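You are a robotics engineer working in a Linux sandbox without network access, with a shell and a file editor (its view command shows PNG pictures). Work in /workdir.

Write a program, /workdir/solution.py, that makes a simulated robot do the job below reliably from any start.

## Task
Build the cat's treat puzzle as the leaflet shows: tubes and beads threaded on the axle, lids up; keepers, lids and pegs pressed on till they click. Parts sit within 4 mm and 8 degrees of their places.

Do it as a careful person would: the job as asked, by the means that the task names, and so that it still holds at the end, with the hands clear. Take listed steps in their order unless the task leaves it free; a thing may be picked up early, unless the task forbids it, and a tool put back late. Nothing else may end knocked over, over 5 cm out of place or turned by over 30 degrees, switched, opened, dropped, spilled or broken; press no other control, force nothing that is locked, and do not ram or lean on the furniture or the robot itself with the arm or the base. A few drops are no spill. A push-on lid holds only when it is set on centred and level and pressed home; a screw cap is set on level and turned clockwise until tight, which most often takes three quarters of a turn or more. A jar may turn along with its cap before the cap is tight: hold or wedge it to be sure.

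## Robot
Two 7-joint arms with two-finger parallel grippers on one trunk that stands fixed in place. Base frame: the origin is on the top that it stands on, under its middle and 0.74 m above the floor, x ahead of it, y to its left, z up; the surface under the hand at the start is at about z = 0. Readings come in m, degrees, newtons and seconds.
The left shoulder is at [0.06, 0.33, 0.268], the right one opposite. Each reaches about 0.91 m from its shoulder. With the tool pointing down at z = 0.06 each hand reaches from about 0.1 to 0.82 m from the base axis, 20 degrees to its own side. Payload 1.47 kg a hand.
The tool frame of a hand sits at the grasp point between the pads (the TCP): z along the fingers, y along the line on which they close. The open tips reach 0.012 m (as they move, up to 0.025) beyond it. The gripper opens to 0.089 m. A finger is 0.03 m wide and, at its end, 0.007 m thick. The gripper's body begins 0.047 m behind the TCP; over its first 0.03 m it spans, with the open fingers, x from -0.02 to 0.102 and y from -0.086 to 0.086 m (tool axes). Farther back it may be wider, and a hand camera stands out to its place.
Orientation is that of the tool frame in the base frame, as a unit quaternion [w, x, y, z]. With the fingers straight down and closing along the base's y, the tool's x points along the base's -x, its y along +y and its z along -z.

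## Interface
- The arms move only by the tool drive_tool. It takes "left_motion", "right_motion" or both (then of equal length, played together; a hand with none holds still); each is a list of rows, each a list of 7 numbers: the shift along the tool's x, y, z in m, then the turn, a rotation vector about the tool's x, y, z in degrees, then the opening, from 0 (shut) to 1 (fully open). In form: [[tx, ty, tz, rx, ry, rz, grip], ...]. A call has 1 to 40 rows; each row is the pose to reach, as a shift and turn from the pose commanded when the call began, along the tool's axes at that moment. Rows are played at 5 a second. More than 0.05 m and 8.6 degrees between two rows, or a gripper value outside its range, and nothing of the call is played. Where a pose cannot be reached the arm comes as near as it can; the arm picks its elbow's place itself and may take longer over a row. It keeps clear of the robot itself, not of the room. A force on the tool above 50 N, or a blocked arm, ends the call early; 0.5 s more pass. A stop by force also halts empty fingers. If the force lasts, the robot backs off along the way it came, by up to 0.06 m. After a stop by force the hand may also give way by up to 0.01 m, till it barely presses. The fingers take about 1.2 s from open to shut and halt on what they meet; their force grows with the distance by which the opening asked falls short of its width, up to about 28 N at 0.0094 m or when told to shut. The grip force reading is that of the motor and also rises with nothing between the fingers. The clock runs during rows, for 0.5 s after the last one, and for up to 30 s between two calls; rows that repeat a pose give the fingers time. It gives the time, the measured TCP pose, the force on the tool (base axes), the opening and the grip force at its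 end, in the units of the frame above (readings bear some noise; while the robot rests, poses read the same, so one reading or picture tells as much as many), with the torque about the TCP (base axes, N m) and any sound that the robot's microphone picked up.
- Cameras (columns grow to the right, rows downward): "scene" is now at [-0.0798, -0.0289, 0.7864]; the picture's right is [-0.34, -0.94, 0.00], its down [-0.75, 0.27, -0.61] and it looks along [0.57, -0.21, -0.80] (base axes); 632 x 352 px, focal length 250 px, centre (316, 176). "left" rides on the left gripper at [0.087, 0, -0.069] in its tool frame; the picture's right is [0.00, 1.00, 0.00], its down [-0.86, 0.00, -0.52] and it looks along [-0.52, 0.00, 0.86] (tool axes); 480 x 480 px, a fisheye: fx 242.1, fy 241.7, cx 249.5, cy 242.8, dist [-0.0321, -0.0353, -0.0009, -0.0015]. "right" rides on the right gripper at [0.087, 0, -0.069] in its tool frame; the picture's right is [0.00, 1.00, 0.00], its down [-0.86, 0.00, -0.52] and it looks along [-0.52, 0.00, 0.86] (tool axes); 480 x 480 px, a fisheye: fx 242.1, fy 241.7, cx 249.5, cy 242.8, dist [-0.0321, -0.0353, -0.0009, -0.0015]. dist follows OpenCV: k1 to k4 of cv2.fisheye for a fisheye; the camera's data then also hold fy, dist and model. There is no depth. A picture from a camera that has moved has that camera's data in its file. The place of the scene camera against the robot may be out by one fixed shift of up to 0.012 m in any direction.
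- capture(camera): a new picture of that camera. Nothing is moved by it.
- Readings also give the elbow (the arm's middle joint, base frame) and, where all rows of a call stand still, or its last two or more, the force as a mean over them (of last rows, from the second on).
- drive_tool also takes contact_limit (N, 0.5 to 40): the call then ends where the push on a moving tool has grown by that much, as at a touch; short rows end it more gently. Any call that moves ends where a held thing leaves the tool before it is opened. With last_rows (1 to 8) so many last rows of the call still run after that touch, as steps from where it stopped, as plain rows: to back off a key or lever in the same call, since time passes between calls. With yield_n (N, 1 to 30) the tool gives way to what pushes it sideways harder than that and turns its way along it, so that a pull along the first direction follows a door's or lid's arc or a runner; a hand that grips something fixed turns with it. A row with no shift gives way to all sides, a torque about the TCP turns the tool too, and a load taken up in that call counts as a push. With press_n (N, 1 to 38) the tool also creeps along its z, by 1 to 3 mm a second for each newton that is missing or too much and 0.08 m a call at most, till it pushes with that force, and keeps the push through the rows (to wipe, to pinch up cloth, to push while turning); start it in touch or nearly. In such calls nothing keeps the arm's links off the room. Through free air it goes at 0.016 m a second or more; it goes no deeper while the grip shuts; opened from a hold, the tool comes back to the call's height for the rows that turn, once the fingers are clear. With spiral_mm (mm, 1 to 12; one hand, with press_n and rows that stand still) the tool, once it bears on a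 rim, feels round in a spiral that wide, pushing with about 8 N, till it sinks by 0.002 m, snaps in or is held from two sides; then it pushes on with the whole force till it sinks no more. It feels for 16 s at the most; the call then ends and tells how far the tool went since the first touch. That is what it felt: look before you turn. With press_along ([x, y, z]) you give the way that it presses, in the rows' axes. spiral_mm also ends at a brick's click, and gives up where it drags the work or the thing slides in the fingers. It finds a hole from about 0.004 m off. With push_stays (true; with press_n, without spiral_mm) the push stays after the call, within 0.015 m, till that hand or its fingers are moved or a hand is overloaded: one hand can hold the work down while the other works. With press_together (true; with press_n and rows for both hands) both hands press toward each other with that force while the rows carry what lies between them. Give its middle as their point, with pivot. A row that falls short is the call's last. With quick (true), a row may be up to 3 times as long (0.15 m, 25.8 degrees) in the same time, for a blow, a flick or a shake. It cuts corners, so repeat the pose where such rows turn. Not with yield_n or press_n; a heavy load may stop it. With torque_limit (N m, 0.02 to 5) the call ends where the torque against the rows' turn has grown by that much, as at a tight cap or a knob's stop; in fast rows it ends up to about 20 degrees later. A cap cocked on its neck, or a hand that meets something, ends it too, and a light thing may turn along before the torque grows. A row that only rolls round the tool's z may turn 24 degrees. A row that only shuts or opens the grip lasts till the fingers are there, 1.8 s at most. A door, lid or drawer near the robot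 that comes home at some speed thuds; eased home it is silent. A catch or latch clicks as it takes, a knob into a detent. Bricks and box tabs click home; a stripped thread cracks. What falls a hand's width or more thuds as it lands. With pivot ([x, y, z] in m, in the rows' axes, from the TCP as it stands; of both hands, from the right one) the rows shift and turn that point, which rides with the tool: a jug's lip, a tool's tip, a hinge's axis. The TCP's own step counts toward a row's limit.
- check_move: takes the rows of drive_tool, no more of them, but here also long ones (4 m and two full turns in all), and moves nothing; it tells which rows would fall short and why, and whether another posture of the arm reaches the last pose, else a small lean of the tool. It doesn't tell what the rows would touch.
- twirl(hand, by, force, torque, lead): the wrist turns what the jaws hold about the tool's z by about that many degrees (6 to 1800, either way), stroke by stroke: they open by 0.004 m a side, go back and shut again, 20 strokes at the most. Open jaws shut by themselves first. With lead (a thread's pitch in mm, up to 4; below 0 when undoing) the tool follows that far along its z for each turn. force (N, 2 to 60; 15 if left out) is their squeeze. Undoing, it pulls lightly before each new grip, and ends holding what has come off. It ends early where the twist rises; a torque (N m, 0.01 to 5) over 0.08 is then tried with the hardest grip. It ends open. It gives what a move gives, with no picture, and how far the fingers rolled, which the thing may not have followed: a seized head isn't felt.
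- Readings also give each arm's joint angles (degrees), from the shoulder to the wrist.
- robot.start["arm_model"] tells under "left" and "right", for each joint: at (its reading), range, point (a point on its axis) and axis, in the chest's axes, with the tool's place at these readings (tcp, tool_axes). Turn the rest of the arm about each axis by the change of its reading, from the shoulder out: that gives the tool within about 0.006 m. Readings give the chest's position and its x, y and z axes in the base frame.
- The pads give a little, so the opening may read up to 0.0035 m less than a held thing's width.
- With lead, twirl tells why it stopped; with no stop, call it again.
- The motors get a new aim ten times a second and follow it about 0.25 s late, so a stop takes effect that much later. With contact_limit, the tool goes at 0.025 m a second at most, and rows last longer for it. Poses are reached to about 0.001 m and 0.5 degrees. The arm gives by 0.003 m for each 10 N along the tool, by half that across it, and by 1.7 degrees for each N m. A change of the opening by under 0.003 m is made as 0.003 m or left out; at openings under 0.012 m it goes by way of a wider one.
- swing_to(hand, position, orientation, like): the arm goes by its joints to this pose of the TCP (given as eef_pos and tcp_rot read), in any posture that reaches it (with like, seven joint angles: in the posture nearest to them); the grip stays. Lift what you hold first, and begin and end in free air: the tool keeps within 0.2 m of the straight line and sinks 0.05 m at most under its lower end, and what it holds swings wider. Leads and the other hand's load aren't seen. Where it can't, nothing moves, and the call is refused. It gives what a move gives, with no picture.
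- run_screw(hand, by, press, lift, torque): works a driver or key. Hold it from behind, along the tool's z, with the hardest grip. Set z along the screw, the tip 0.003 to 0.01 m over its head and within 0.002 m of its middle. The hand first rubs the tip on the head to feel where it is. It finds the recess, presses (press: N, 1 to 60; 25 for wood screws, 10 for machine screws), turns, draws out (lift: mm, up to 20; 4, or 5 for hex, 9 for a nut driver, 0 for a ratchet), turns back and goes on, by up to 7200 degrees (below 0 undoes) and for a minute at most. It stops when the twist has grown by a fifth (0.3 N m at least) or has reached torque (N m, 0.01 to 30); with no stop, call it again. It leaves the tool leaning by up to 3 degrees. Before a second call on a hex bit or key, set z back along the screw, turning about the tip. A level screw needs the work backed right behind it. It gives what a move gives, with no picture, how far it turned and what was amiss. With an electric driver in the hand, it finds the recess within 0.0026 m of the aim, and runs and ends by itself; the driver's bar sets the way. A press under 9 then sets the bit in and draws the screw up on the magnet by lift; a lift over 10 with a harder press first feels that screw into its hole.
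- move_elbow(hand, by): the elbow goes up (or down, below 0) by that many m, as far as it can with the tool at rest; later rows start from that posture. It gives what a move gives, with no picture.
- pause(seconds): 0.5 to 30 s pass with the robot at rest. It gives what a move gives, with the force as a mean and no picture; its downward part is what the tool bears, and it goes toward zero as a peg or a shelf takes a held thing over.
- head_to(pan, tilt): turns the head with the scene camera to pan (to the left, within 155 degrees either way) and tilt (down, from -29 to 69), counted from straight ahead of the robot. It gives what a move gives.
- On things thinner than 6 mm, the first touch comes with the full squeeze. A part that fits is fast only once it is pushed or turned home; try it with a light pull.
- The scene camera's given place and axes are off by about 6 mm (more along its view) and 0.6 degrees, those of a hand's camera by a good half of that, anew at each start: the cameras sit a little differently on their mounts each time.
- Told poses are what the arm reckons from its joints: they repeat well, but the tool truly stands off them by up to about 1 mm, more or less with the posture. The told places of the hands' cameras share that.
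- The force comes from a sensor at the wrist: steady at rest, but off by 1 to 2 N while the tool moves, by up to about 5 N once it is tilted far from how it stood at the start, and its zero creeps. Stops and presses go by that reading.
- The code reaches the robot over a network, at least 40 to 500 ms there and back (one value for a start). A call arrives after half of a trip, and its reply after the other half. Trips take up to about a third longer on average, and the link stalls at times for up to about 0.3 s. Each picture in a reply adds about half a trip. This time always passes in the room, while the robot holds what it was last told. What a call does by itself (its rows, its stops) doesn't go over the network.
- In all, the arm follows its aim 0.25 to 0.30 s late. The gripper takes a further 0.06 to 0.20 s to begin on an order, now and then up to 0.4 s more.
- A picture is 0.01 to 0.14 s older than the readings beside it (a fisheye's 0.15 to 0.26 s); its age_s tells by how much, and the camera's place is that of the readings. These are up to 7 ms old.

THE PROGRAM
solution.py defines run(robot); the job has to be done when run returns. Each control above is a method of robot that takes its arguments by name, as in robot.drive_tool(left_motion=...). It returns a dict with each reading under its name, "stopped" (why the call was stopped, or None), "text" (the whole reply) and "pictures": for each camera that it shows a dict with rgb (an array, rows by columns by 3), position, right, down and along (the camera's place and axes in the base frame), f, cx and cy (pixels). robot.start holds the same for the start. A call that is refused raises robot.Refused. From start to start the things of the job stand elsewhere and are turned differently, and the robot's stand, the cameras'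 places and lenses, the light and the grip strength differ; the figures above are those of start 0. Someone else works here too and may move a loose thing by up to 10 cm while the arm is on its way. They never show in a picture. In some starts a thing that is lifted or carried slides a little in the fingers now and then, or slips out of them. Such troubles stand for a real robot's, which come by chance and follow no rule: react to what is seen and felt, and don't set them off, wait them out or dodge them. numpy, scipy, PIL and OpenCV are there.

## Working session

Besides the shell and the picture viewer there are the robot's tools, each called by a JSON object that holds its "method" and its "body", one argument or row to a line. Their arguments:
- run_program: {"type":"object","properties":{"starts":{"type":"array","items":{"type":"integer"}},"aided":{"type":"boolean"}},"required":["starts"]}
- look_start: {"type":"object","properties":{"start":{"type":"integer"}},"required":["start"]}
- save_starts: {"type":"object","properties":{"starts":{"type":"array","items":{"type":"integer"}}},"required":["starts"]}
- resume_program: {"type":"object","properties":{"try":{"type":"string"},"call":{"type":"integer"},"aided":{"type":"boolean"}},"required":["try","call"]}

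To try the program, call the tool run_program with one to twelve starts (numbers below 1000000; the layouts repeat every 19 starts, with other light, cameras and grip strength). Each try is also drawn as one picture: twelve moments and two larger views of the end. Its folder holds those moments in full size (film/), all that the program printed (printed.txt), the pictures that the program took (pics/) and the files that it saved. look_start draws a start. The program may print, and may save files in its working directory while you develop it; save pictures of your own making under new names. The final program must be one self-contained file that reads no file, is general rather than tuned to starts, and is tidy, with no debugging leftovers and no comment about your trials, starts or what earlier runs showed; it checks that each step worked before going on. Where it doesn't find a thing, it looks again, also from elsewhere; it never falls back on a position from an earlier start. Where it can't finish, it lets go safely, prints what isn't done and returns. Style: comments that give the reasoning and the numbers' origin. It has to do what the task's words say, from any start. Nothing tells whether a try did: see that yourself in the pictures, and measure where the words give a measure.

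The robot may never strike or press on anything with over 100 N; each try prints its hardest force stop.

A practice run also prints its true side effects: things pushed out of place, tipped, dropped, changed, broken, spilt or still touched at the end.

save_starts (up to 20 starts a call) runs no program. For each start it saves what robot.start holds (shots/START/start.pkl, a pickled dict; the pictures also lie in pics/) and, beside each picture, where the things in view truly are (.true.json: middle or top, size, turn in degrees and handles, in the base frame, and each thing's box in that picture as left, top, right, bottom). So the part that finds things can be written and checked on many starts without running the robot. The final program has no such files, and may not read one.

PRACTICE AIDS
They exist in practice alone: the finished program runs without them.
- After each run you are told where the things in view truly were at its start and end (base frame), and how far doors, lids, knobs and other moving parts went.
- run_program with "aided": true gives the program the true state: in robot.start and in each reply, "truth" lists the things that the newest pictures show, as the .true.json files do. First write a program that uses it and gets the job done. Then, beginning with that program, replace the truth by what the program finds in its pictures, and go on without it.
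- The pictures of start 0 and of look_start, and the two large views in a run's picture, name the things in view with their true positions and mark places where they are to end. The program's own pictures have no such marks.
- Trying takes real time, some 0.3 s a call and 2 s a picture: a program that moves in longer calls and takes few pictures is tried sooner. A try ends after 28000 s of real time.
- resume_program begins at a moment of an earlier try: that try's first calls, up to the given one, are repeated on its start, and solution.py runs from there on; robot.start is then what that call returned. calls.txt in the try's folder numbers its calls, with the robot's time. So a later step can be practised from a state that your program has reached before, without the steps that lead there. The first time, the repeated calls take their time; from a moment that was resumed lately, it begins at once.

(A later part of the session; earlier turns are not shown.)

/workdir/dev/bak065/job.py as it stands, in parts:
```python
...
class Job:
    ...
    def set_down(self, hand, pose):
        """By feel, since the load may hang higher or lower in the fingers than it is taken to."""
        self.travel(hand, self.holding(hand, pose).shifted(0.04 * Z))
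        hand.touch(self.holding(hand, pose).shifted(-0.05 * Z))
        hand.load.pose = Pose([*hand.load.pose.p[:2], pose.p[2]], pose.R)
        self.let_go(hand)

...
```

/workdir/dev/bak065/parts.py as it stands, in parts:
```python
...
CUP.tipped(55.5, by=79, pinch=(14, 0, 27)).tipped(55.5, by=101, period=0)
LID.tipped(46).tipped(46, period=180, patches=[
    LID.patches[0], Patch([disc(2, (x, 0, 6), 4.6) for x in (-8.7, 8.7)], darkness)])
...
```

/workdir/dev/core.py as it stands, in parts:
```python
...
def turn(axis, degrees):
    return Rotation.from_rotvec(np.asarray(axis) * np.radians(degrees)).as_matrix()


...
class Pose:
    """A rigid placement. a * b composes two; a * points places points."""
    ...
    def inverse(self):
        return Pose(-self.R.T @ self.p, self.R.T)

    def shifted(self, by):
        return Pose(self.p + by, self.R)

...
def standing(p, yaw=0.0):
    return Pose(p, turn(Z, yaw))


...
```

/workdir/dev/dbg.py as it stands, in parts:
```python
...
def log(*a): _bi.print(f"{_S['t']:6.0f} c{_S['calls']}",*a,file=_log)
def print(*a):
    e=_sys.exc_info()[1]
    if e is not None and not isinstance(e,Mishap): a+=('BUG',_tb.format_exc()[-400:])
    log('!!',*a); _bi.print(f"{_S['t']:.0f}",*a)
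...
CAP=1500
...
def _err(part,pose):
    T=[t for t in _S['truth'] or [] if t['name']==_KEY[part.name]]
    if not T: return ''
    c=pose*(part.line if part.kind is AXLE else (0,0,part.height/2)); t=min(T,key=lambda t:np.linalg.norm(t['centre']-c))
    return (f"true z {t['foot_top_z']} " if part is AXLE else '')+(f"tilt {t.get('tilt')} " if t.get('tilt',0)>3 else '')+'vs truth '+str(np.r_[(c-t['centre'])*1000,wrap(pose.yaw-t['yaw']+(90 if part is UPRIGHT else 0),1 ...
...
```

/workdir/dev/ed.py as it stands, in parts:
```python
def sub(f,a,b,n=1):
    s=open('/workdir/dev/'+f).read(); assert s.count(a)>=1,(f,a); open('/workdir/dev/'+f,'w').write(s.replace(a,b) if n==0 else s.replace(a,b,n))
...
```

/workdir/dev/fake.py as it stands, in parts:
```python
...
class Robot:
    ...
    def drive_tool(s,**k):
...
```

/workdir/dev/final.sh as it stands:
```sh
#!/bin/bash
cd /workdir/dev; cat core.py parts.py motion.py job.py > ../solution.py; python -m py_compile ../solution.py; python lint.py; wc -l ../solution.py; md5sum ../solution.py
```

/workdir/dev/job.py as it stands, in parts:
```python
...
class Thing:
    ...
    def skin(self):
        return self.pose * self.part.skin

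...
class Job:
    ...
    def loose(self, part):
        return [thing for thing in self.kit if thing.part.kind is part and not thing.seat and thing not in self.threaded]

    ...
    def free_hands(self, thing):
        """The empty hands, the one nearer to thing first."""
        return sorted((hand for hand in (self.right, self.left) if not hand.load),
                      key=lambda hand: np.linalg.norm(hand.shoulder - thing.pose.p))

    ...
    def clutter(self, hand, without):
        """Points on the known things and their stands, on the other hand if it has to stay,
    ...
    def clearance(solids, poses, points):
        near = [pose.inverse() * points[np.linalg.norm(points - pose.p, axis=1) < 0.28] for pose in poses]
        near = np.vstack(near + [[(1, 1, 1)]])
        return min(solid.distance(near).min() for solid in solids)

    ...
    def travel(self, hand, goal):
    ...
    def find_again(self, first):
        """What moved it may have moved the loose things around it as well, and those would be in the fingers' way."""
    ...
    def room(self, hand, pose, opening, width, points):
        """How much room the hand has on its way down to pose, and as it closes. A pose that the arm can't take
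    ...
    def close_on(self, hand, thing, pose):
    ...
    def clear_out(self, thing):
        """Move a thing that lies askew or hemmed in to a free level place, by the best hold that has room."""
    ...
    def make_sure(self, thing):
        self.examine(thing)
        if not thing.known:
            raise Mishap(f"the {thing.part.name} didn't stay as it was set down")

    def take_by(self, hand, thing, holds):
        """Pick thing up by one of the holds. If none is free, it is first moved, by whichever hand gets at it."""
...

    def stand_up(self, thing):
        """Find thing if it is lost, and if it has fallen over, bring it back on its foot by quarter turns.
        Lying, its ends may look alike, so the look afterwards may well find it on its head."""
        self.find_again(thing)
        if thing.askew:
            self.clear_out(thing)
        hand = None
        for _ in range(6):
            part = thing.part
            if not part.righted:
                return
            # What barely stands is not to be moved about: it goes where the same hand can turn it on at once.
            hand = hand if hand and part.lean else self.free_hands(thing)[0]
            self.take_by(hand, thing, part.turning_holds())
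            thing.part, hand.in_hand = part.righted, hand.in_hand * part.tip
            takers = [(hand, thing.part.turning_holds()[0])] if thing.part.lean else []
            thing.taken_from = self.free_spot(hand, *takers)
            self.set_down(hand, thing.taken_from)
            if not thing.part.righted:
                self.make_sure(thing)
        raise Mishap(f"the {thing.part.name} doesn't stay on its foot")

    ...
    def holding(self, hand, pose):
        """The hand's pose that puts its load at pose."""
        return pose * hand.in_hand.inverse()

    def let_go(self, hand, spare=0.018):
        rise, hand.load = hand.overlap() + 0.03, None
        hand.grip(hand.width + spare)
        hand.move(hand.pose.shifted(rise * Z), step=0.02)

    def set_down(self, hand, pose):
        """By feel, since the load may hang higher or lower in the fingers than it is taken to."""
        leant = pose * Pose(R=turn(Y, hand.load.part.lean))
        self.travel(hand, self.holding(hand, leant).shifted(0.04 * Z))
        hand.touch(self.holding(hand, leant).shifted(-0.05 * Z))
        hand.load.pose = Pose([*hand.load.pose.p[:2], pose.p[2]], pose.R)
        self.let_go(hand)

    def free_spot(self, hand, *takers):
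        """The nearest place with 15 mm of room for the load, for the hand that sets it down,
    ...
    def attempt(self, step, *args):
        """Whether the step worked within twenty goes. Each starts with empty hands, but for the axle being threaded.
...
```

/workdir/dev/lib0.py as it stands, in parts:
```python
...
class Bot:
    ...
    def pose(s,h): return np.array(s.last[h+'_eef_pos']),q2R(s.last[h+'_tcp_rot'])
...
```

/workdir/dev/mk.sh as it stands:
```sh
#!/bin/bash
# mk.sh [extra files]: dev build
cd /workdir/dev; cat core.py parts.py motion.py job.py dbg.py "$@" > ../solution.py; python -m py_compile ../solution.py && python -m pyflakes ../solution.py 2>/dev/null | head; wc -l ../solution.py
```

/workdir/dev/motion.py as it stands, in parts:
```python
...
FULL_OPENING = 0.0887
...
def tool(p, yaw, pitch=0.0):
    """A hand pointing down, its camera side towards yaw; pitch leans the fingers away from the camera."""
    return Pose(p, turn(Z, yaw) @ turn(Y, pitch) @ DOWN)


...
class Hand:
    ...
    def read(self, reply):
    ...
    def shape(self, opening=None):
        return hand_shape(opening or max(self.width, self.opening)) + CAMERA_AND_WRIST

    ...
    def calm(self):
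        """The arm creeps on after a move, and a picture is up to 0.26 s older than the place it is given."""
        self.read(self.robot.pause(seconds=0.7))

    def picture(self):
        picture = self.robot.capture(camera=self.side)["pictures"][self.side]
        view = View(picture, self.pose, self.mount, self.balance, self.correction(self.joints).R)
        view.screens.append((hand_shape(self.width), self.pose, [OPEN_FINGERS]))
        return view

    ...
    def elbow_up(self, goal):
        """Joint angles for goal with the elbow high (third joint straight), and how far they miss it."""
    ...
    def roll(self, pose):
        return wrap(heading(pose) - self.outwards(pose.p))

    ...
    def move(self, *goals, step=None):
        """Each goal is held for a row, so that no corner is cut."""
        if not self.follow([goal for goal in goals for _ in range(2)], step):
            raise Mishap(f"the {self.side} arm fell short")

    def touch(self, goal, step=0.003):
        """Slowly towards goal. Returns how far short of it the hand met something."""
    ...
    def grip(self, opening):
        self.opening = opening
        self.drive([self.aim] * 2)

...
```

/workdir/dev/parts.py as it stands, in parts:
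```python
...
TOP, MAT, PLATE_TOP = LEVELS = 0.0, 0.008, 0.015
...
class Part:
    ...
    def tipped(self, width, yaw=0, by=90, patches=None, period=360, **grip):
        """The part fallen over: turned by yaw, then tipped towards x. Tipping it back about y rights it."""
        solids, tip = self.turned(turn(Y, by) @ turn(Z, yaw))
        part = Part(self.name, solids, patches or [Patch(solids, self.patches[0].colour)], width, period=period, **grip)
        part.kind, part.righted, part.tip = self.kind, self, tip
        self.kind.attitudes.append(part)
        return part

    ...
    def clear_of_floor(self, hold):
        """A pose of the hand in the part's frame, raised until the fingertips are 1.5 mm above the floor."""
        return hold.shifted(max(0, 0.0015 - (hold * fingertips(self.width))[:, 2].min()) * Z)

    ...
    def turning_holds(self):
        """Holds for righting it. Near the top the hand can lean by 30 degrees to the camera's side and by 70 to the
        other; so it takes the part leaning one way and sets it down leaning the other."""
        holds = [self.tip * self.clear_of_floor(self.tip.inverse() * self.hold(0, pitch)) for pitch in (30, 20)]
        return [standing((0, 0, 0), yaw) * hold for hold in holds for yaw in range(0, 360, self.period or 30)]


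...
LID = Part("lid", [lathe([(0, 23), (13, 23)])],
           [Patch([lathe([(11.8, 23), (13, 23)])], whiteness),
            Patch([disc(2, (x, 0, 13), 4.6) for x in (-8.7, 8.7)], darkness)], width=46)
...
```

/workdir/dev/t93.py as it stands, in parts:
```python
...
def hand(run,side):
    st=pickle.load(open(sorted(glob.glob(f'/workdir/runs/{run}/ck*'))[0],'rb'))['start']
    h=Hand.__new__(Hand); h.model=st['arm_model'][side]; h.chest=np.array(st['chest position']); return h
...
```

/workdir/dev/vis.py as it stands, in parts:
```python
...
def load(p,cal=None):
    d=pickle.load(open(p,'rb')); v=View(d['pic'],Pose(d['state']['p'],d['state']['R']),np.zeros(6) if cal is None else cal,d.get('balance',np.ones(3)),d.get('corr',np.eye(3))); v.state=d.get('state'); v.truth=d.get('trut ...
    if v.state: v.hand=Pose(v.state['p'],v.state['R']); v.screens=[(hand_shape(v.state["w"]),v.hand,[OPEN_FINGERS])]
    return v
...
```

View /workdir/runs/071_start1000/film.png

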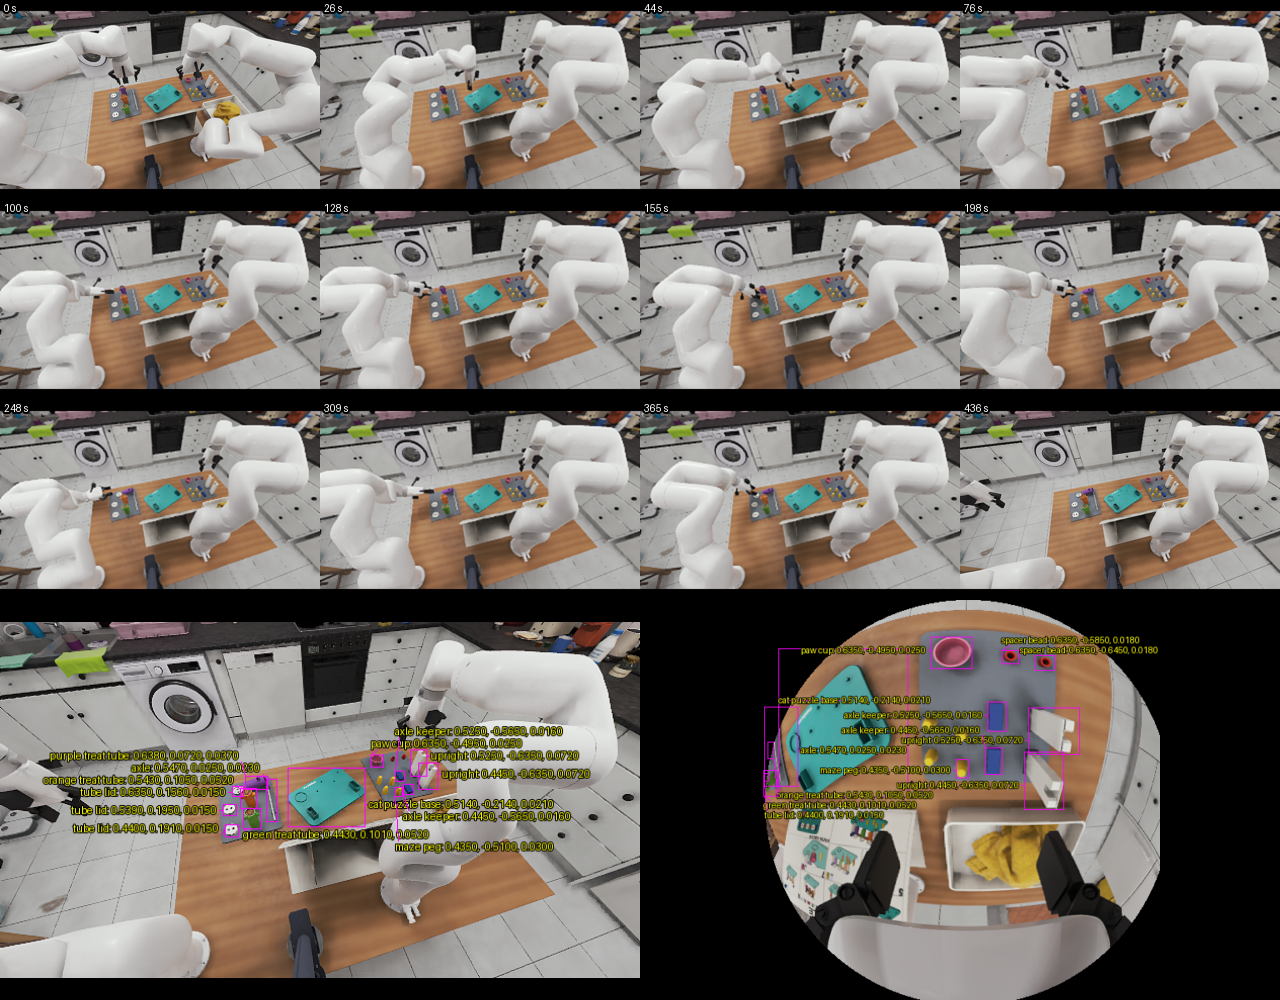

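```bash
cd /workdir/dev; cat > hk.py <<'E'
_steps=Job.steps
Job.steps=lambda j:_steps(j)[1:4]
def hook(j):
    import time; t0=time.time()
    lid=sorted(j.loose(LID),key=lambda t:t.pose.p[0])[2]; res=[]; hand=j.left
    spot=standing((lid.home.p[0],lid.home.p[1],MAT),-80); way=spot.R[:,0]
    def see(calm=True):
        calm and hand.calm(); hand.picture(); t=min([t for t in _S['truth'] if t['name']=='tube lid'],key=lambda t:-t['centre'][0]); return t.get('tilt',0),np.array(t['centre'])
    def tip(c,first,second,speed,peek=True):
        lid.part=part=LID.attitudes[2]; lid.pose=standing((*c[:2],MAT if c[2]>0.0105 else TOP),100 if first>0 else -80)
        q=lid.pose*part.clear_of_floor(tool((0 if first>0 else -0.008,0,0),0,first)).shifted(0.001*Z); hand.opening=0.064
        j.travel(hand,q.shifted(0.04*Z)); j.close_on(hand,lid,q)
        q=tool(spot.p,100 if second>0 else -80,second); skin=q*hand.in_hand*part.skin
        low=min(skin[:,2].min()-0.002,*((q*s.skin)[:,2].min() for s in hand.shape()))
        q=q.shifted((MAT+0.003-low)*Z+(spot.p-skin.mean(0))*(1,1,0)); gap=(q*hand.in_hand*part.skin)[:,2].min()-MAT
        log('TIP',first,second,speed,q.p*1000,hand.elbow_up(q)[0].round(),gap)
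        j.travel(hand,q.shifted(0.02*Z)); hand.touch(q)
        before=see(False)[0] if peek else 0
        hand.load=None; o=(hand.width+0.018)/FULL_OPENING; hand.opening=hand.width+0.018; b=hand.aim.R.T@(-way*speed); u=hand.aim.R.T@Z*0.04
        rows=[[*b,0,0,0,0],[*(2*b),0,0,0,o],[*(2.5*b),0,0,0,o],[*(2.5*b+u),0,0,0,o]] if speed else [[0,0,0,0,0,0,o]]*2+[[*u,0,0,0,o]]
        hand.read(hand.robot.drive_tool(left_motion=np.array(rows).tolist())); hand.aim=hand.pose
        return (*see(False),before)
    k=int(hand.robot.start['left_eef_pos'][0]*1e4)%len(TRIALS)
    tilt,c=0,lid.pose.p; todo=(TRIALS[k:]+TRIALS[:k])*2
    while todo and _S['calls']<CAP and time.time()-t0<360:
      try:
        if tilt<30: tilt,c,_=tip(c,30,-72,0,False)
        elif tilt<150:
            hand.grip(0); q=tool((*c[:2],c[2]+0.03),-80); j.travel(hand,q.shifted(-0.028*way+0.03*Z)); hand.move(q.shifted(-0.028*way),q.shifted(-0.005*way),q.shifted(-0.005*way+0.05*Z),step=0.01); hand.grip(0.07); tilt,c=see()
        else: t=todo.pop(0); tilt,c,b=tip(c,*t); res.append(f'{t}:{b}>{tilt}@{((spot.inverse()*c)*1000).round().astype(int)}'); log('RESULT',res[-1])
      except Mishap as e: log('!!',e); res.append('!'+str(e)[4:20]); hand.load=None; hand.grip(0.07); hand.move(hand.pose.shifted(0.05*Z)); tilt,c=see()
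    print(*res)
HOOK_AT=STOP_AT=5; CAP=200
TRIALS=[(-70,65,0),(30,-73,0.048),(-70,55,0)]
E
./mk.sh hk.py
```

```text
2145 ../solution.py
```

{"method": "run_program", "body": {
  "starts": [1000,1007,1002,1003,1004],
  "aided": true
}}

```text
start 1000: the program ran to its end; ended at 358 s after 178 calls; force stops 0; side effects: none; picture: runs/072_start1000/film.png
truly, at the start (base frame, m): cat puzzle base middle [0.514, -0.214, 0.021], turned 113.0 degrees; upright middle [0.445, -0.635, 0.072], turned 90.0 degrees; upright middle [0.525, -0.635, 0.072], turned -90.0 degrees; axle middle [0.547, 0.025, 0.023], turned 2.0 degrees; orange treat tube middle [0.543, 0.105, 0.052], turned 92.0 degrees; green treat tube middle [0.443, 0.101, 0.052], turned 92.0 degrees; purple treat tube middle [0.643, 0.109, 0.052], turned 92.0 degrees; spacer bead middle [0.635, -0.645, 0.018], turned 90.0 degrees; spacer bead middle [0.635, -0.585, 0.018], turned 90.0 degrees; paw cup middle [0.635, -0.495, 0.025], turned 90.0 degrees; axle keeper middle [0.445, -0.565, 0.016], turned 90.0 degrees; axle keeper middle [0.525, -0.565, 0.016], turned 90.0 degrees; tube lid middle [0.639, 0.199, 0.015], turned 92.0 degrees; tube lid middle [0.539, 0.195, 0.015], turned 92.0 degrees; tube lid middle [0.44, 0.191, 0.015], turned 92.0 degrees; maze peg middle [0.435, -0.51, 0.03], turned 90.0 degrees
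truly, at the end (base frame, m): cat puzzle base middle [0.514, -0.214, 0.021], turned 113.0 degrees; upright middle [0.445, -0.635, 0.072], turned 90.0 degrees; upright middle [0.525, -0.635, 0.072], turned -90.0 degrees; axle middle [0.553, 0.025, 0.023], turned 2.0 degrees; orange treat tube middle [0.55, 0.105, 0.052], turned 92.0 degrees; green treat tube middle [0.45, 0.102, 0.052], turned 92.0 degrees; purple treat tube middle [0.65, 0.108, 0.052], turned 92.0 degrees; spacer bead middle [0.635, -0.645, 0.018], turned 90.0 degrees; spacer bead middle [0.635, -0.585, 0.018], turned 90.0 degrees; paw cup middle [0.635, -0.495, 0.025], turned 90.0 degrees; axle keeper middle [0.445, -0.565, 0.016], turned 90.0 degrees; axle keeper middle [0.525, -0.565, 0.016], turned 90.0 degrees; tube lid middle [0.637, 0.228, 0.015], turned -162.0 degrees; tube lid middle [0.548, 0.193, 0.015], turned 91.0 degrees; tube lid middle [0.447, 0.191, 0.015], turned 92.0 degrees; maze peg middle [0.435, -0.51, 0.03], turned 90.0 degrees
351 (-70, 65, 0):45>0@[-26   8   7] (30, -73, 0.048):77>90@[-72 -54  15] (-70, 55, 0):55>0@[-27   2   7] (-70, 65, 0):45>0@[-17   0   7] (30, -73, 0.048):77>90@[-65  -2  15] (-70, 55, 0):55>0@[-29   2   7]
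358 Not done: first upright
358 end 178 calls 27 pics

start 1007: the program ran to its end; ended at 367 s after 175 calls; force stops 0; side effects: none; picture: runs/072_start1007/film.png
truly, at the start (base frame, m): cat puzzle base middle [0.542, -0.225, 0.021], turned 108.0 degrees; upright middle [0.454, -0.643, 0.072], turned 94.0 degrees; upright middle [0.534, -0.638, 0.072], turned -86.0 degrees; axle middle [0.548, 0.026, 0.023], turned 5.0 degrees; orange treat tube middle [0.541, 0.106, 0.052], turned 95.0 degrees; green treat tube middle [0.442, 0.097, 0.052], turned 95.0 degrees; purple treat tube middle [0.641, 0.115, 0.052], turned 95.0 degrees; spacer bead middle [0.644, -0.64, 0.018], turned 94.0 degrees; spacer bead middle [0.64, -0.581, 0.018], turned 94.0 degrees; paw cup middle [0.635, -0.491, 0.025], turned 94.0 degrees; axle keeper middle [0.45, -0.573, 0.016], turned 94.0 degrees; axle keeper middle [0.529, -0.568, 0.016], turned 94.0 degrees; tube lid middle [0.633, 0.204, 0.015], turned 95.0 degrees; tube lid middle [0.534, 0.196, 0.015], turned 95.0 degrees; tube lid middle [0.434, 0.187, 0.015], turned 95.0 degrees; maze peg middle [0.436, -0.519, 0.03], turned 94.0 degrees
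truly, at the end (base frame, m): cat puzzle base middle [0.542, -0.225, 0.021], turned 108.0 degrees; upright middle [0.454, -0.643, 0.072], turned 94.0 degrees; upright middle [0.534, -0.638, 0.072], turned -86.0 degrees; axle middle [0.548, 0.026, 0.023], turned 5.0 degrees; orange treat tube middle [0.541, 0.106, 0.052], turned 95.0 degrees; green treat tube middle [0.442, 0.098, 0.052], turned 95.0 degrees; purple treat tube middle [0.641, 0.114, 0.052], turned 95.0 degrees; spacer bead middle [0.644, -0.64, 0.018], turned 94.0 degrees; spacer bead middle [0.64, -0.581, 0.018], turned 94.0 degrees; paw cup middle [0.635, -0.491, 0.025], turned 94.0 degrees; axle keeper middle [0.45, -0.573, 0.016], turned 94.0 degrees; axle keeper middle [0.529, -0.568, 0.016], turned 94.0 degrees; tube lid middle [0.62, 0.224, 0.015], turned 155.0 degrees; tube lid middle [0.534, 0.196, 0.015], turned 95.0 degrees; tube lid middle [0.434, 0.187, 0.015], turned 95.0 degrees; maze peg middle [0.436, -0.519, 0.03], turned 94.0 degrees
360 !left arm was sto (30, -73, 0.048):77>180@[-39   4   7] (-70, 55, 0):55>0@[-28   2   7] (-70, 65, 0):45>0@[-24  -9   7] (30, -73, 0.048):77>90@[-83  61  15] (-70, 55, 0):55>0@[-22  -9   7]
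367 Not done: first upright
367 end 175 calls 26 pics

start 1002: the program ran to its end; ended at 347 s after 166 calls; force stops 0; side effects: none; picture: runs/072_start1002/film.png
truly, at the start (base frame, m): cat puzzle base middle [0.531, -0.146, 0.021], turned 107.0 degrees; upright middle [0.445, -0.585, 0.072], turned 90.0 degrees; upright middle [0.525, -0.585, 0.072], turned -90.0 degrees; axle middle [0.584, 0.08, 0.023], turned 0.0 degrees; orange treat tube middle [0.584, 0.16, 0.052], turned 90.0 degrees; green treat tube middle [0.484, 0.16, 0.052], turned 90.0 degrees; purple treat tube middle [0.684, 0.16, 0.052], turned 90.0 degrees; spacer bead middle [0.635, -0.595, 0.018], turned 90.0 degrees; spacer bead middle [0.635, -0.535, 0.018], turned 90.0 degrees; paw cup middle [0.635, -0.445, 0.025], turned 90.0 degrees; axle keeper middle [0.445, -0.515, 0.016], turned 90.0 degrees; axle keeper middle [0.525, -0.515, 0.016], turned 90.0 degrees; tube lid middle [0.684, 0.25, 0.015], turned 90.0 degrees; tube lid middle [0.584, 0.25, 0.015], turned 90.0 degrees; tube lid middle [0.484, 0.25, 0.015], turned 90.0 degrees; maze peg middle [0.435, -0.46, 0.03], turned 90.0 degrees
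truly, at the end (base frame, m): cat puzzle base middle [0.531, -0.146, 0.021], turned 107.0 degrees; upright middle [0.445, -0.585, 0.072], turned 90.0 degrees; upright middle [0.525, -0.585, 0.072], turned -90.0 degrees; axle middle [0.587, 0.08, 0.023], turned 0.0 degrees; orange treat tube middle [0.587, 0.16, 0.052], turned 90.0 degrees; green treat tube middle [0.487, 0.161, 0.052], turned 90.0 degrees; purple treat tube middle [0.687, 0.16, 0.052], turned 90.0 degrees; spacer bead middle [0.635, -0.595, 0.018], turned 90.0 degrees; spacer bead middle [0.635, -0.535, 0.018], turned 90.0 degrees; paw cup middle [0.635, -0.445, 0.025], turned 90.0 degrees; axle keeper middle [0.445, -0.515, 0.016], turned 90.0 degrees; axle keeper middle [0.525, -0.515, 0.016], turned 90.0 degrees; tube lid middle [0.686, 0.278, 0.015], turned 47.0 degrees; tube lid middle [0.588, 0.25, 0.015], turned 90.0 degrees; tube lid middle [0.488, 0.251, 0.015], turned 90.0 degrees; maze peg middle [0.435, -0.46, 0.03], turned 90.0 degrees
340 (-70, 55, 0):56>0@[-20   1   7] (-70, 65, 0):45>0@[-15   1   7] (30, -73, 0.048):77>180@[-40  10   7] (-70, 55, 0):55>0@[-27   1   7] (-70, 65, 0):45>0@[-28   6   7]
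347 Not done: first upright
347 end 166 calls 25 pics

start 1003: the program ran to its end; ended at 352 s after 161 calls; force stops 0; side effects: none; picture: runs/072_start1003/film.png
truly, at the start (base frame, m): cat puzzle base middle [0.509, -0.192, 0.021], turned 94.0 degrees; upright middle [0.445, -0.635, 0.072], turned 90.0 degrees; upright middle [0.525, -0.635, 0.072], turned -90.0 degrees; axle middle [0.54, 0.034, 0.023], turned -8.0 degrees; orange treat tube middle [0.551, 0.114, 0.052], turned 82.0 degrees; green treat tube middle [0.452, 0.127, 0.052], turned 82.0 degrees; purple treat tube middle [0.65, 0.1, 0.052], turned 82.0 degrees; spacer bead middle [0.635, -0.645, 0.018], turned 90.0 degrees; spacer bead middle [0.635, -0.585, 0.018], turned 90.0 degrees; paw cup middle [0.635, -0.495, 0.025], turned 90.0 degrees; axle keeper middle [0.445, -0.565, 0.016], turned 90.0 degrees; axle keeper middle [0.525, -0.565, 0.016], turned 90.0 degrees; tube lid middle [0.663, 0.189, 0.015], turned 82.0 degrees; tube lid middle [0.564, 0.203, 0.015], turned 82.0 degrees; tube lid middle [0.465, 0.217, 0.015], turned 82.0 degrees; maze peg middle [0.435, -0.51, 0.03], turned 90.0 degrees
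truly, at the end (base frame, m): cat puzzle base middle [0.509, -0.192, 0.021], turned 94.0 degrees; upright middle [0.445, -0.635, 0.072], turned 90.0 degrees; upright middle [0.525, -0.635, 0.072], turned -90.0 degrees; axle middle [0.546, 0.035, 0.023], turned -8.0 degrees; orange treat tube middle [0.557, 0.114, 0.052], turned 82.0 degrees; green treat tube middle [0.458, 0.128, 0.052], turned 82.0 degrees; purple treat tube middle [0.656, 0.1, 0.052], turned 82.0 degrees; spacer bead middle [0.635, -0.645, 0.018], turned 90.0 degrees; spacer bead middle [0.635, -0.585, 0.018], turned 90.0 degrees; paw cup middle [0.635, -0.495, 0.025], turned 90.0 degrees; axle keeper middle [0.445, -0.565, 0.016], turned 90.0 degrees; axle keeper middle [0.525, -0.565, 0.016], turned 90.0 degrees; tube lid middle [0.66, 0.208, 0.015], turned -172.0 degrees; tube lid middle [0.57, 0.203, 0.015], turned 82.0 degrees; tube lid middle [0.471, 0.217, 0.015], turned 82.0 degrees; maze peg middle [0.435, -0.51, 0.03], turned 90.0 degrees
344 (30, -73, 0.048):77>159@[-55 -24   6] (-70, 55, 0):75>90@[-1 -3 23] (-70, 65, 0):45>0@[-15  -3   7] !lid slipped out  (-70, 55, 0):55>0@[-21  -1   7] (-70, 65, 0):45>0@[-19   0   7]
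351 Not done: first upright
351 end 161 calls 24 pics

start 1004: the program ran to its end; ended at 320 s after 163 calls; force stops 0; side effects: cz lid0 on the floor; picture: runs/072_start1004/film.png
truly, at the start (base frame, m): cat puzzle base middle [0.522, -0.225, 0.021], turned 89.0 degrees; upright middle [0.445, -0.635, 0.072], turned 90.0 degrees; upright middle [0.525, -0.635, 0.072], turned -90.0 degrees; axle middle [0.583, 0.045, 0.023], turned 2.0 degrees; orange treat tube middle [0.58, 0.125, 0.052], turned 92.0 degrees; green treat tube middle [0.48, 0.121, 0.052], turned 92.0 degrees; purple treat tube middle [0.68, 0.128, 0.052], turned 92.0 degrees; spacer bead middle [0.635, -0.645, 0.018], turned 90.0 degrees; spacer bead middle [0.635, -0.585, 0.018], turned 90.0 degrees; paw cup middle [0.635, -0.495, 0.025], turned 90.0 degrees; axle keeper middle [0.445, -0.565, 0.016], turned 90.0 degrees; axle keeper middle [0.525, -0.565, 0.016], turned 90.0 degrees; tube lid middle [0.677, 0.218, 0.015], turned 92.0 degrees; tube lid middle [0.577, 0.215, 0.015], turned 92.0 degrees; tube lid middle [0.477, 0.211, 0.015], turned 92.0 degrees; maze peg middle [0.435, -0.51, 0.03], turned 90.0 degrees
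truly, at the end (base frame, m): cat puzzle base middle [0.522, -0.225, 0.021], turned 89.0 degrees; upright middle [0.445, -0.635, 0.072], turned 90.0 degrees; upright middle [0.525, -0.635, 0.072], turned -90.0 degrees; axle middle [0.583, 0.045, 0.023], turned 2.0 degrees; orange treat tube middle [0.58, 0.125, 0.052], turned 92.0 degrees; green treat tube middle [0.48, 0.121, 0.052], turned 92.0 degrees; purple treat tube middle [0.68, 0.128, 0.052], turned 92.0 degrees; spacer bead middle [0.635, -0.645, 0.018], turned 90.0 degrees; spacer bead middle [0.635, -0.585, 0.018], turned 90.0 degrees; paw cup middle [0.635, -0.495, 0.025], turned 90.0 degrees; axle keeper middle [0.445, -0.565, 0.016], turned 90.0 degrees; axle keeper middle [0.525, -0.565, 0.016], turned 90.0 degrees; tube lid middle [2.014, -0.546, -0.717], turned -40.0 degrees; tube lid middle [0.577, 0.215, 0.015], turned 92.0 degrees; tube lid middle [0.477, 0.211, 0.015], turned 92.0 degrees; maze peg middle [0.435, -0.51, 0.03], turned 90.0 degrees
314 (-70, 65, 0):45>0@[-18  -5   7] (30, -73, 0.048):77>162@[-46   8   5] (-70, 55, 0):73>90@[ 0 -2 23] (-70, 65, 0):45>0@[-27 -10   7] (30, -73, 0.048):77>167@[-57   8   3] (-70, 55, 0):68>92@[ 2 47 23]
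320 Not done: first upright
320 end 163 calls 25 pics
```

```bash
ls -ld --time-style=full-iso /workdir/runs/072*/log.txt /workdir/runs/072*/ck01*
```

```text
-rw-r--r-- 1 agent agent 5079 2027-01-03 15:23:54.377032538 +0000 /workdir/runs/072_start1000/ck01_c0.pkl
-rw-r--r-- 1 agent agent 7140 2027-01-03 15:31:35.487568400 +0000 /workdir/runs/072_start1000/log.txt
-rw-r--r-- 1 agent agent 5079 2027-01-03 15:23:54.410022961 +0000 /workdir/runs/072_start1002/ck01_c0.pkl
-rw-r--r-- 1 agent agent 6686 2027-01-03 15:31:37.463264919 +0000 /workdir/runs/072_start1002/log.txt
-rw-r--r-- 1 agent agent 5079 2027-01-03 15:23:54.463702860 +0000 /workdir/runs/072_start1003/ck01_c0.pkl
-rw-r--r-- 1 agent agent 6527 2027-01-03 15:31:11.207263811 +0000 /workdir/runs/072_start1003/log.txt
-rw-r--r-- 1 agent agent 5079 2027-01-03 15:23:53.906986382 +0000 /workdir/runs/072_start1004/ck01_c0.pkl
-rw-r--r-- 1 agent agent 6767 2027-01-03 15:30:47.347262805 +0000 /workdir/runs/072_start1004/log.txt
-rw-r--r-- 1 agent agent 5079 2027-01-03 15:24:10.033073326 +0000 /workdir/runs/072_start1007/ck01_c0.pkl
-rw-r--r-- 1 agent agent 7177 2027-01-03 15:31:52.583265557 +0000 /workdir/runs/072_start1007/log.txt
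```

```bash
cd /workdir/dev; ./lg 072_start1000 36 180 'TIP|RESULT|!!|SHORT|truth axle|STOP|HEARD|grip 0.000' 45 130; ./lg 072_start1007 36 60 'TIP|!!|SHORT|STOP|HEARD|grip 0.000' 8 230; ./lg 072_start1003 36 180 'TIP|!!|truth axle|STOP|grip 0.000' 24 100
```

```text
c43 STOP row 7 (left hand): touch much None drive<touch<close_on<tip<hook
c44 grip 0.000 w 0.0461 F [-0.3 -0.5 5.2] J [32 41 -32 102 67 55 60]
c44 TIP 30 -72 0 [634.7 227.2 34.6] [-12. 49. 0. 98. 79. 76. -146.] 0.00997403441949166
c55 grip 0.000 w 0.0454 F [-0.1 -0.8 0.6] J [-2 50 -13 98 83 82 -147]
c55 TIP -70 65 0 [636.8 217.5 83.6] [-9. 39. 0. 103. 75. 70. 41.] 0.06150108364550446
c62 RESULT (-70, 65, 0):45>0@[-26 8 7]
c67 grip 0.000 w 0.0451 F [0.1 -0.9 0.6] J [22 39 -24 102 61 53 60]
c67 TIP 30 -72 0 [635.6 222.3 34.7] [-11. 49. 0. 98. 79. 75. -146.] 0.007420280196935636
c80 grip 0.000 w 0.0454 F [0.2 -0.6 0.5] J [16 36 -17 104 57 49 62]
c80 TIP 30 -73 0.048 [635.6 221.9 34.3] [-11. 50. 0. 98. 80. 76. -147.] 0.007937451011045482
c87 RESULT (30, -73, 0.048):77>90@[-72 -54 15]
c88 grip 0.000 w 0.0 F [-0.1 -0.7 0. ] J [-26 47 2 96 67 84 -143]
c100 grip 0.000 w 0.0461 F [0.1 -0.8 0.6] J [-15 41 2 112 77 72 -152]
c100 TIP -70 55 0 [636.6 218.5 67.6] [-6. 37. 0. 104. 69. 61. 46.] 0.04055858609740607
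c107 RESULT (-70, 55, 0):55>0@[-27 2 7]
c112 grip 0.000 w 0.0464 F [-0.1 -0.9 0.7] J [12 36 -11 104 53 47 64]
c112 TIP 30 -72 0 [635.6 222. 34.6] [-11. 49. 0. 98. 79. 75. -146.] 0.0075254992161069775
c122 grip 0.000 w 0.0461 F [-0.2 -0.6 0.5] J [-24 49 16 100 69 65 -144]
c122 TIP -70 65 0 [636.8 217.4 83.6] [-9. 39. 0. 103. 75. 70. 41.] 0.06223160547218801
c129 RESULT (-70, 65, 0):45>0@[-17 0 7]
c134 grip 0.000 w 0.0464 F [0. -0.8 0.6] J [3 35 0 105 46 42 68]
c134 TIP 30 -72 0 [635.4 223. 34.6] [-11. 49. 0. 98. 79. 75. -146.] 0.007193462536660117
c148 grip 0.000 w 0.0461 F [-0.1 -0.6 0.7] J [5 35 -3 105 47 44 67]
c148 TIP 30 -73 0.048 [635.5 222.4 34.3] [-11. 50. 0. 98. 80. 76. -147.] 0.0068777259192467355
c155 RESULT (30, -73, 0.048):77>90@[-65 -2 15]
c156 grip 0.000 w 0.0 F [-0.1 -1. 0.1] J [-43 49 23 97 55 74 -139]
c168 grip 0.000 w 0.0461 F [-0.2 -1.4 -0.2] J [-35 54 28 98 58 60 -139]
c168 TIP -70 55 0 [636.5 218.7 67.6] [-6. 37. 0. 104. 69. 61. 46.] 0.04024173318867221
c175 RESULT (-70, 55, 0):55>0@[-29 2 7]
c175 !! (-70, 65, 0):45>0@[-26 8 7] (30, -73, 0.048):77>90@[-72 -54 15] (-70, 55, 0):55>0@[-27 2 7] (-70, 65, 0):45>0@[-17 0 7] (3
c178 !! Not done: first upright
c178 !! end 178 calls 27 pics
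c42 STOP row 7 (left hand): touch much None drive<touch<close_on<tip<hook
c43 grip 0.000 w 0.046 F [-1.1 0.6 4.9] J [34 41 -35 103 69 57 58]
c43 TIP 30 -72 0 [627.7 232.5 34.6] [-12. 49. 0. 99. 78. 76. -147.] 0.009114740584255206
c51 grip 0.000 w 0.0 F [-1.3 -0.3 2.2] J [2 44 -17 102 86 86 -146]
c52 STOP row 3 (left hand): the held thing left the tool; the comman None drive<follow<travel<hook
c52 !! the left arm was stopped on its way
c57 grip 0.000 w 0.0 F [-1. 0.1 -0.8] J [3 28 -19 105 81 86 -133]
c43 STOP row 6 (left hand): touch much None drive<touch<close_on<tip<hook
c44 grip 0.000 w 0.0458 F [-0.8 0.1 5.3] J [27 43 -27 96 64 54 64]
c44 TIP 30 -72 0 [658.2 217.9 34.6] [-10. 52. 0. 92. 79. 75. -144.] 0.009119258910689716
c58 grip 0.000 w 0.0455 F [-0.3 0. 1. ] J [22 41 -24 98 60 54 62]
c58 TIP 30 -73 0.048 [659.1 212.3 34.3] [-10. 53. 0. 92. 80. 76. -144.] 0.007955620194024769
c70 grip 0.000 w 0.0465 F [-0.5 0.7 1.6] J [-10 48 -4 99 78 77 -146]
c70 TIP -70 55 0 [660.2 208.5 67.6] [-4. 41. 0. 98. 69. 61. 49.] 0.04105326463876962
c78 grip 0.000 w 0.0 F [-0.5 0.6 1.2] J [7 37 -15 98 74 69 50]
c92 grip 0.000 w 0.0455 F [-0.4 0.8 1.5] J [-14 53 12 92 75 64 -140]
c92 TIP -70 65 0 [660.3 207.7 83.6] [-7. 43. 0. 97. 75. 70. 44.] 0.06194734384720605
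c104 grip 0.000 w 0.0458 F [-0.5 0.3 1.2] J [7 38 -3 99 47 45 69]
c104 TIP 30 -72 0 [659.1 212.9 34.6] [-10. 52. 0. 93. 80. 75. -144.] 0.007432247180057545
c117 grip 0.000 w 0.0455 F [-0.5 0.2 0.7] J [0 38 4 99 41 44 71]
c117 TIP 30 -73 0.048 [659.2 211.6 34.3] [-10. 53. 0. 92. 80. 76. -144.] 0.008448646269261617
c118 STOP row 12 (left hand): the held thing left the tool; the comma None drive<follow<carry<travel
c118 !! the lid slipped out of the fingers
c129 grip 0.000 w 0.0458 F [-0.4 0.8 1.8] J [-21 55 17 90 67 64 -138]
c129 TIP -70 55 0 [660.2 208.5 67.6] [-4. 41. 0. 98. 69. 61. 49.] 0.040389395711669336
c141 grip 0.000 w 0.0458 F [-0.7 0.2 1. ] J [7 39 -4 99 47 46 69]
c141 TIP 30 -72 0 [659.2 211.6 34.6] [-9. 52. 0. 93. 80. 75. -144.] 0.007975256545709679
c151 grip 0.000 w 0.0458 F [-0.4 0.7 1.7] J [-31 56 28 94 59 58 -137]
c151 TIP -70 65 0 [660.4 207. 83.6] [-7. 43. 0. 97. 75. 70. 44.] 0.061375379019949085
c158 !! (30, -73, 0.048):77>159@[-55 -24 6] (-70, 55, 0):75>90@[-1 -3 23] (-70, 65, 0):45>0@[-15 -3 
c161 !! Not done: first upright
... 1 more
```

```bash
cd /workdir/dev; mkdir -p bak072; cp core.py parts.py motion.py job.py bak072/; cp bak065/parts.py parts.py; cat > x.py <<'E'
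from ed import *
sub('parts.py','LID.tipped(46).tipped(46, period=180, patches=[','UPTURNED_LID = LID.tipped(46).tipped(46, period=180, patches=[')
sub('job.py','''        leant = pose * Pose(R=turn(Y, hand.load.part.lean))
        self.travel(hand, self.holding(hand, leant).shifted(0.04 * Z))
        hand.touch(self.holding(hand, leant).shifted(-0.05 * Z))
''','''        self.travel(hand, self.holding(hand, pose).shifted(0.04 * Z))
        hand.touch(self.holding(hand, pose).shifted(-0.05 * Z))
''')
s=open('job.py').read()
a=s.index('    def stand_up(self, thing):'); b=s.index('            if not thing.part.righted:\n                self.make_sure(thing)')
s=s[:a]+'''    def tip_back(self, hand, thing):
        part = thing.part
        self.take_by(hand, thing, part.turning_holds())
        thing.part, hand.in_hand = part.righted, hand.in_hand * part.tip
        thing.taken_from = self.free_spot(hand)
        self.set_down(hand, thing.taken_from)

    def turn_over(self, hand, lid):
        """A lid hardly stands on its edge: its weight is in its top, on which it falls back until it is turned by
        120 degrees. So the hand takes it lying nearly flat, turns it by 135 and lets go as low as its camera allows."""
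        flat, release = lid.part.clear_of_floor(tool(-0.008 * X, 0, -70)), tool(0.076 * Z, 180, 65)
        self.take_by(hand, lid, [standing(0.001 * Z, yaw) * flat for yaw in range(0, 360, 20)])
        spot = lid.taken_from = self.free_spot(hand, (hand, release))
        self.travel(hand, spot * release.shifted(0.02 * Z))
        hand.touch(spot * release)
        self.let_go(hand)
        lid.part, lid.pose = LID, spot

    def stand_up(self, thing):
        """Find thing if it is lost, and if it has fallen over, bring it back on its foot, mostly by quarter turns.
        Lying, its ends may look alike, so the look afterwards may well find it on its head."""
        self.find_again(thing)
        if thing.askew:
            self.clear_out(thing)
        for _ in range(6):
            if not thing.part.righted:
                return
            put_right = self.turn_over if thing.part is UPTURNED_LID else self.tip_back
            put_right(self.free_hands(thing)[0], thing)
'''+s[b:]
open('job.py','w').write(s)
E
python x.py; ./final.sh; cat > hk.py <<'E'
_steps=Job.steps
Job.steps=lambda j:_steps(j)[:4]
def hook(j):
    import time; t0=time.time(); hand=j.left; rng=np.random.default_rng(int(hand.robot.start['left_eef_pos'][0]*1e4))
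    lid=sorted(j.loose(LID),key=lambda t:t.pose.p[0])[2]
    def spill():
        j.stand_up(lid)
        flat=LID.clear_of_floor(tool(-0.008*X,0,-70)); j.take_by(hand,lid,[standing(0.001*Z,y)*flat for y in range(0,360,20)])
        pts=j.clutter(hand,lid); pts=pts[pts[:,2]>0.017]
        for _ in range(500):
            s=standing((rng.uniform(0.44,0.66),rng.uniform(-0.3,0.22),0.012),rng.uniform(0,360)); q=s*tool(0.076*Z,180,65)
            if j.clearance(LID.solids,[s,s.shifted(0.04*Z)],pts)>0.008 and abs(hand.roll(q))<120 and j.room(hand,q,0.064,0.046,pts)>0.01: break
        j.travel(hand,q); j.let_go(hand); lid.known=False; lid.pose=s
    while time.time()-t0<480:
        j.attempt(spill); c=_S['calls']; p=lid.pose.p; log('SPILT',p*1000)
        ok=j.attempt(j.stand_up,lid)
        print('righted',ok,(p[:2]*1000).round(),_S['calls']-c,_err(LID,lid.pose))
_to=Job.turn_over
def _lto(j,h,l): print('turn_over',h.side); _to(j,h,l)
Job.turn_over=_lto
HOOK_AT=STOP_AT=6; CAP=330
E
./mk.sh hk.py
```

```text
unused: ['run']
find {'leaning', 'count'}
find {'leaning'}
longest line 124
2002 ../solution.py
f276c634bbb5e68c81a2fa99969e9c92  ../solution.py
2139 ../solution.py
```

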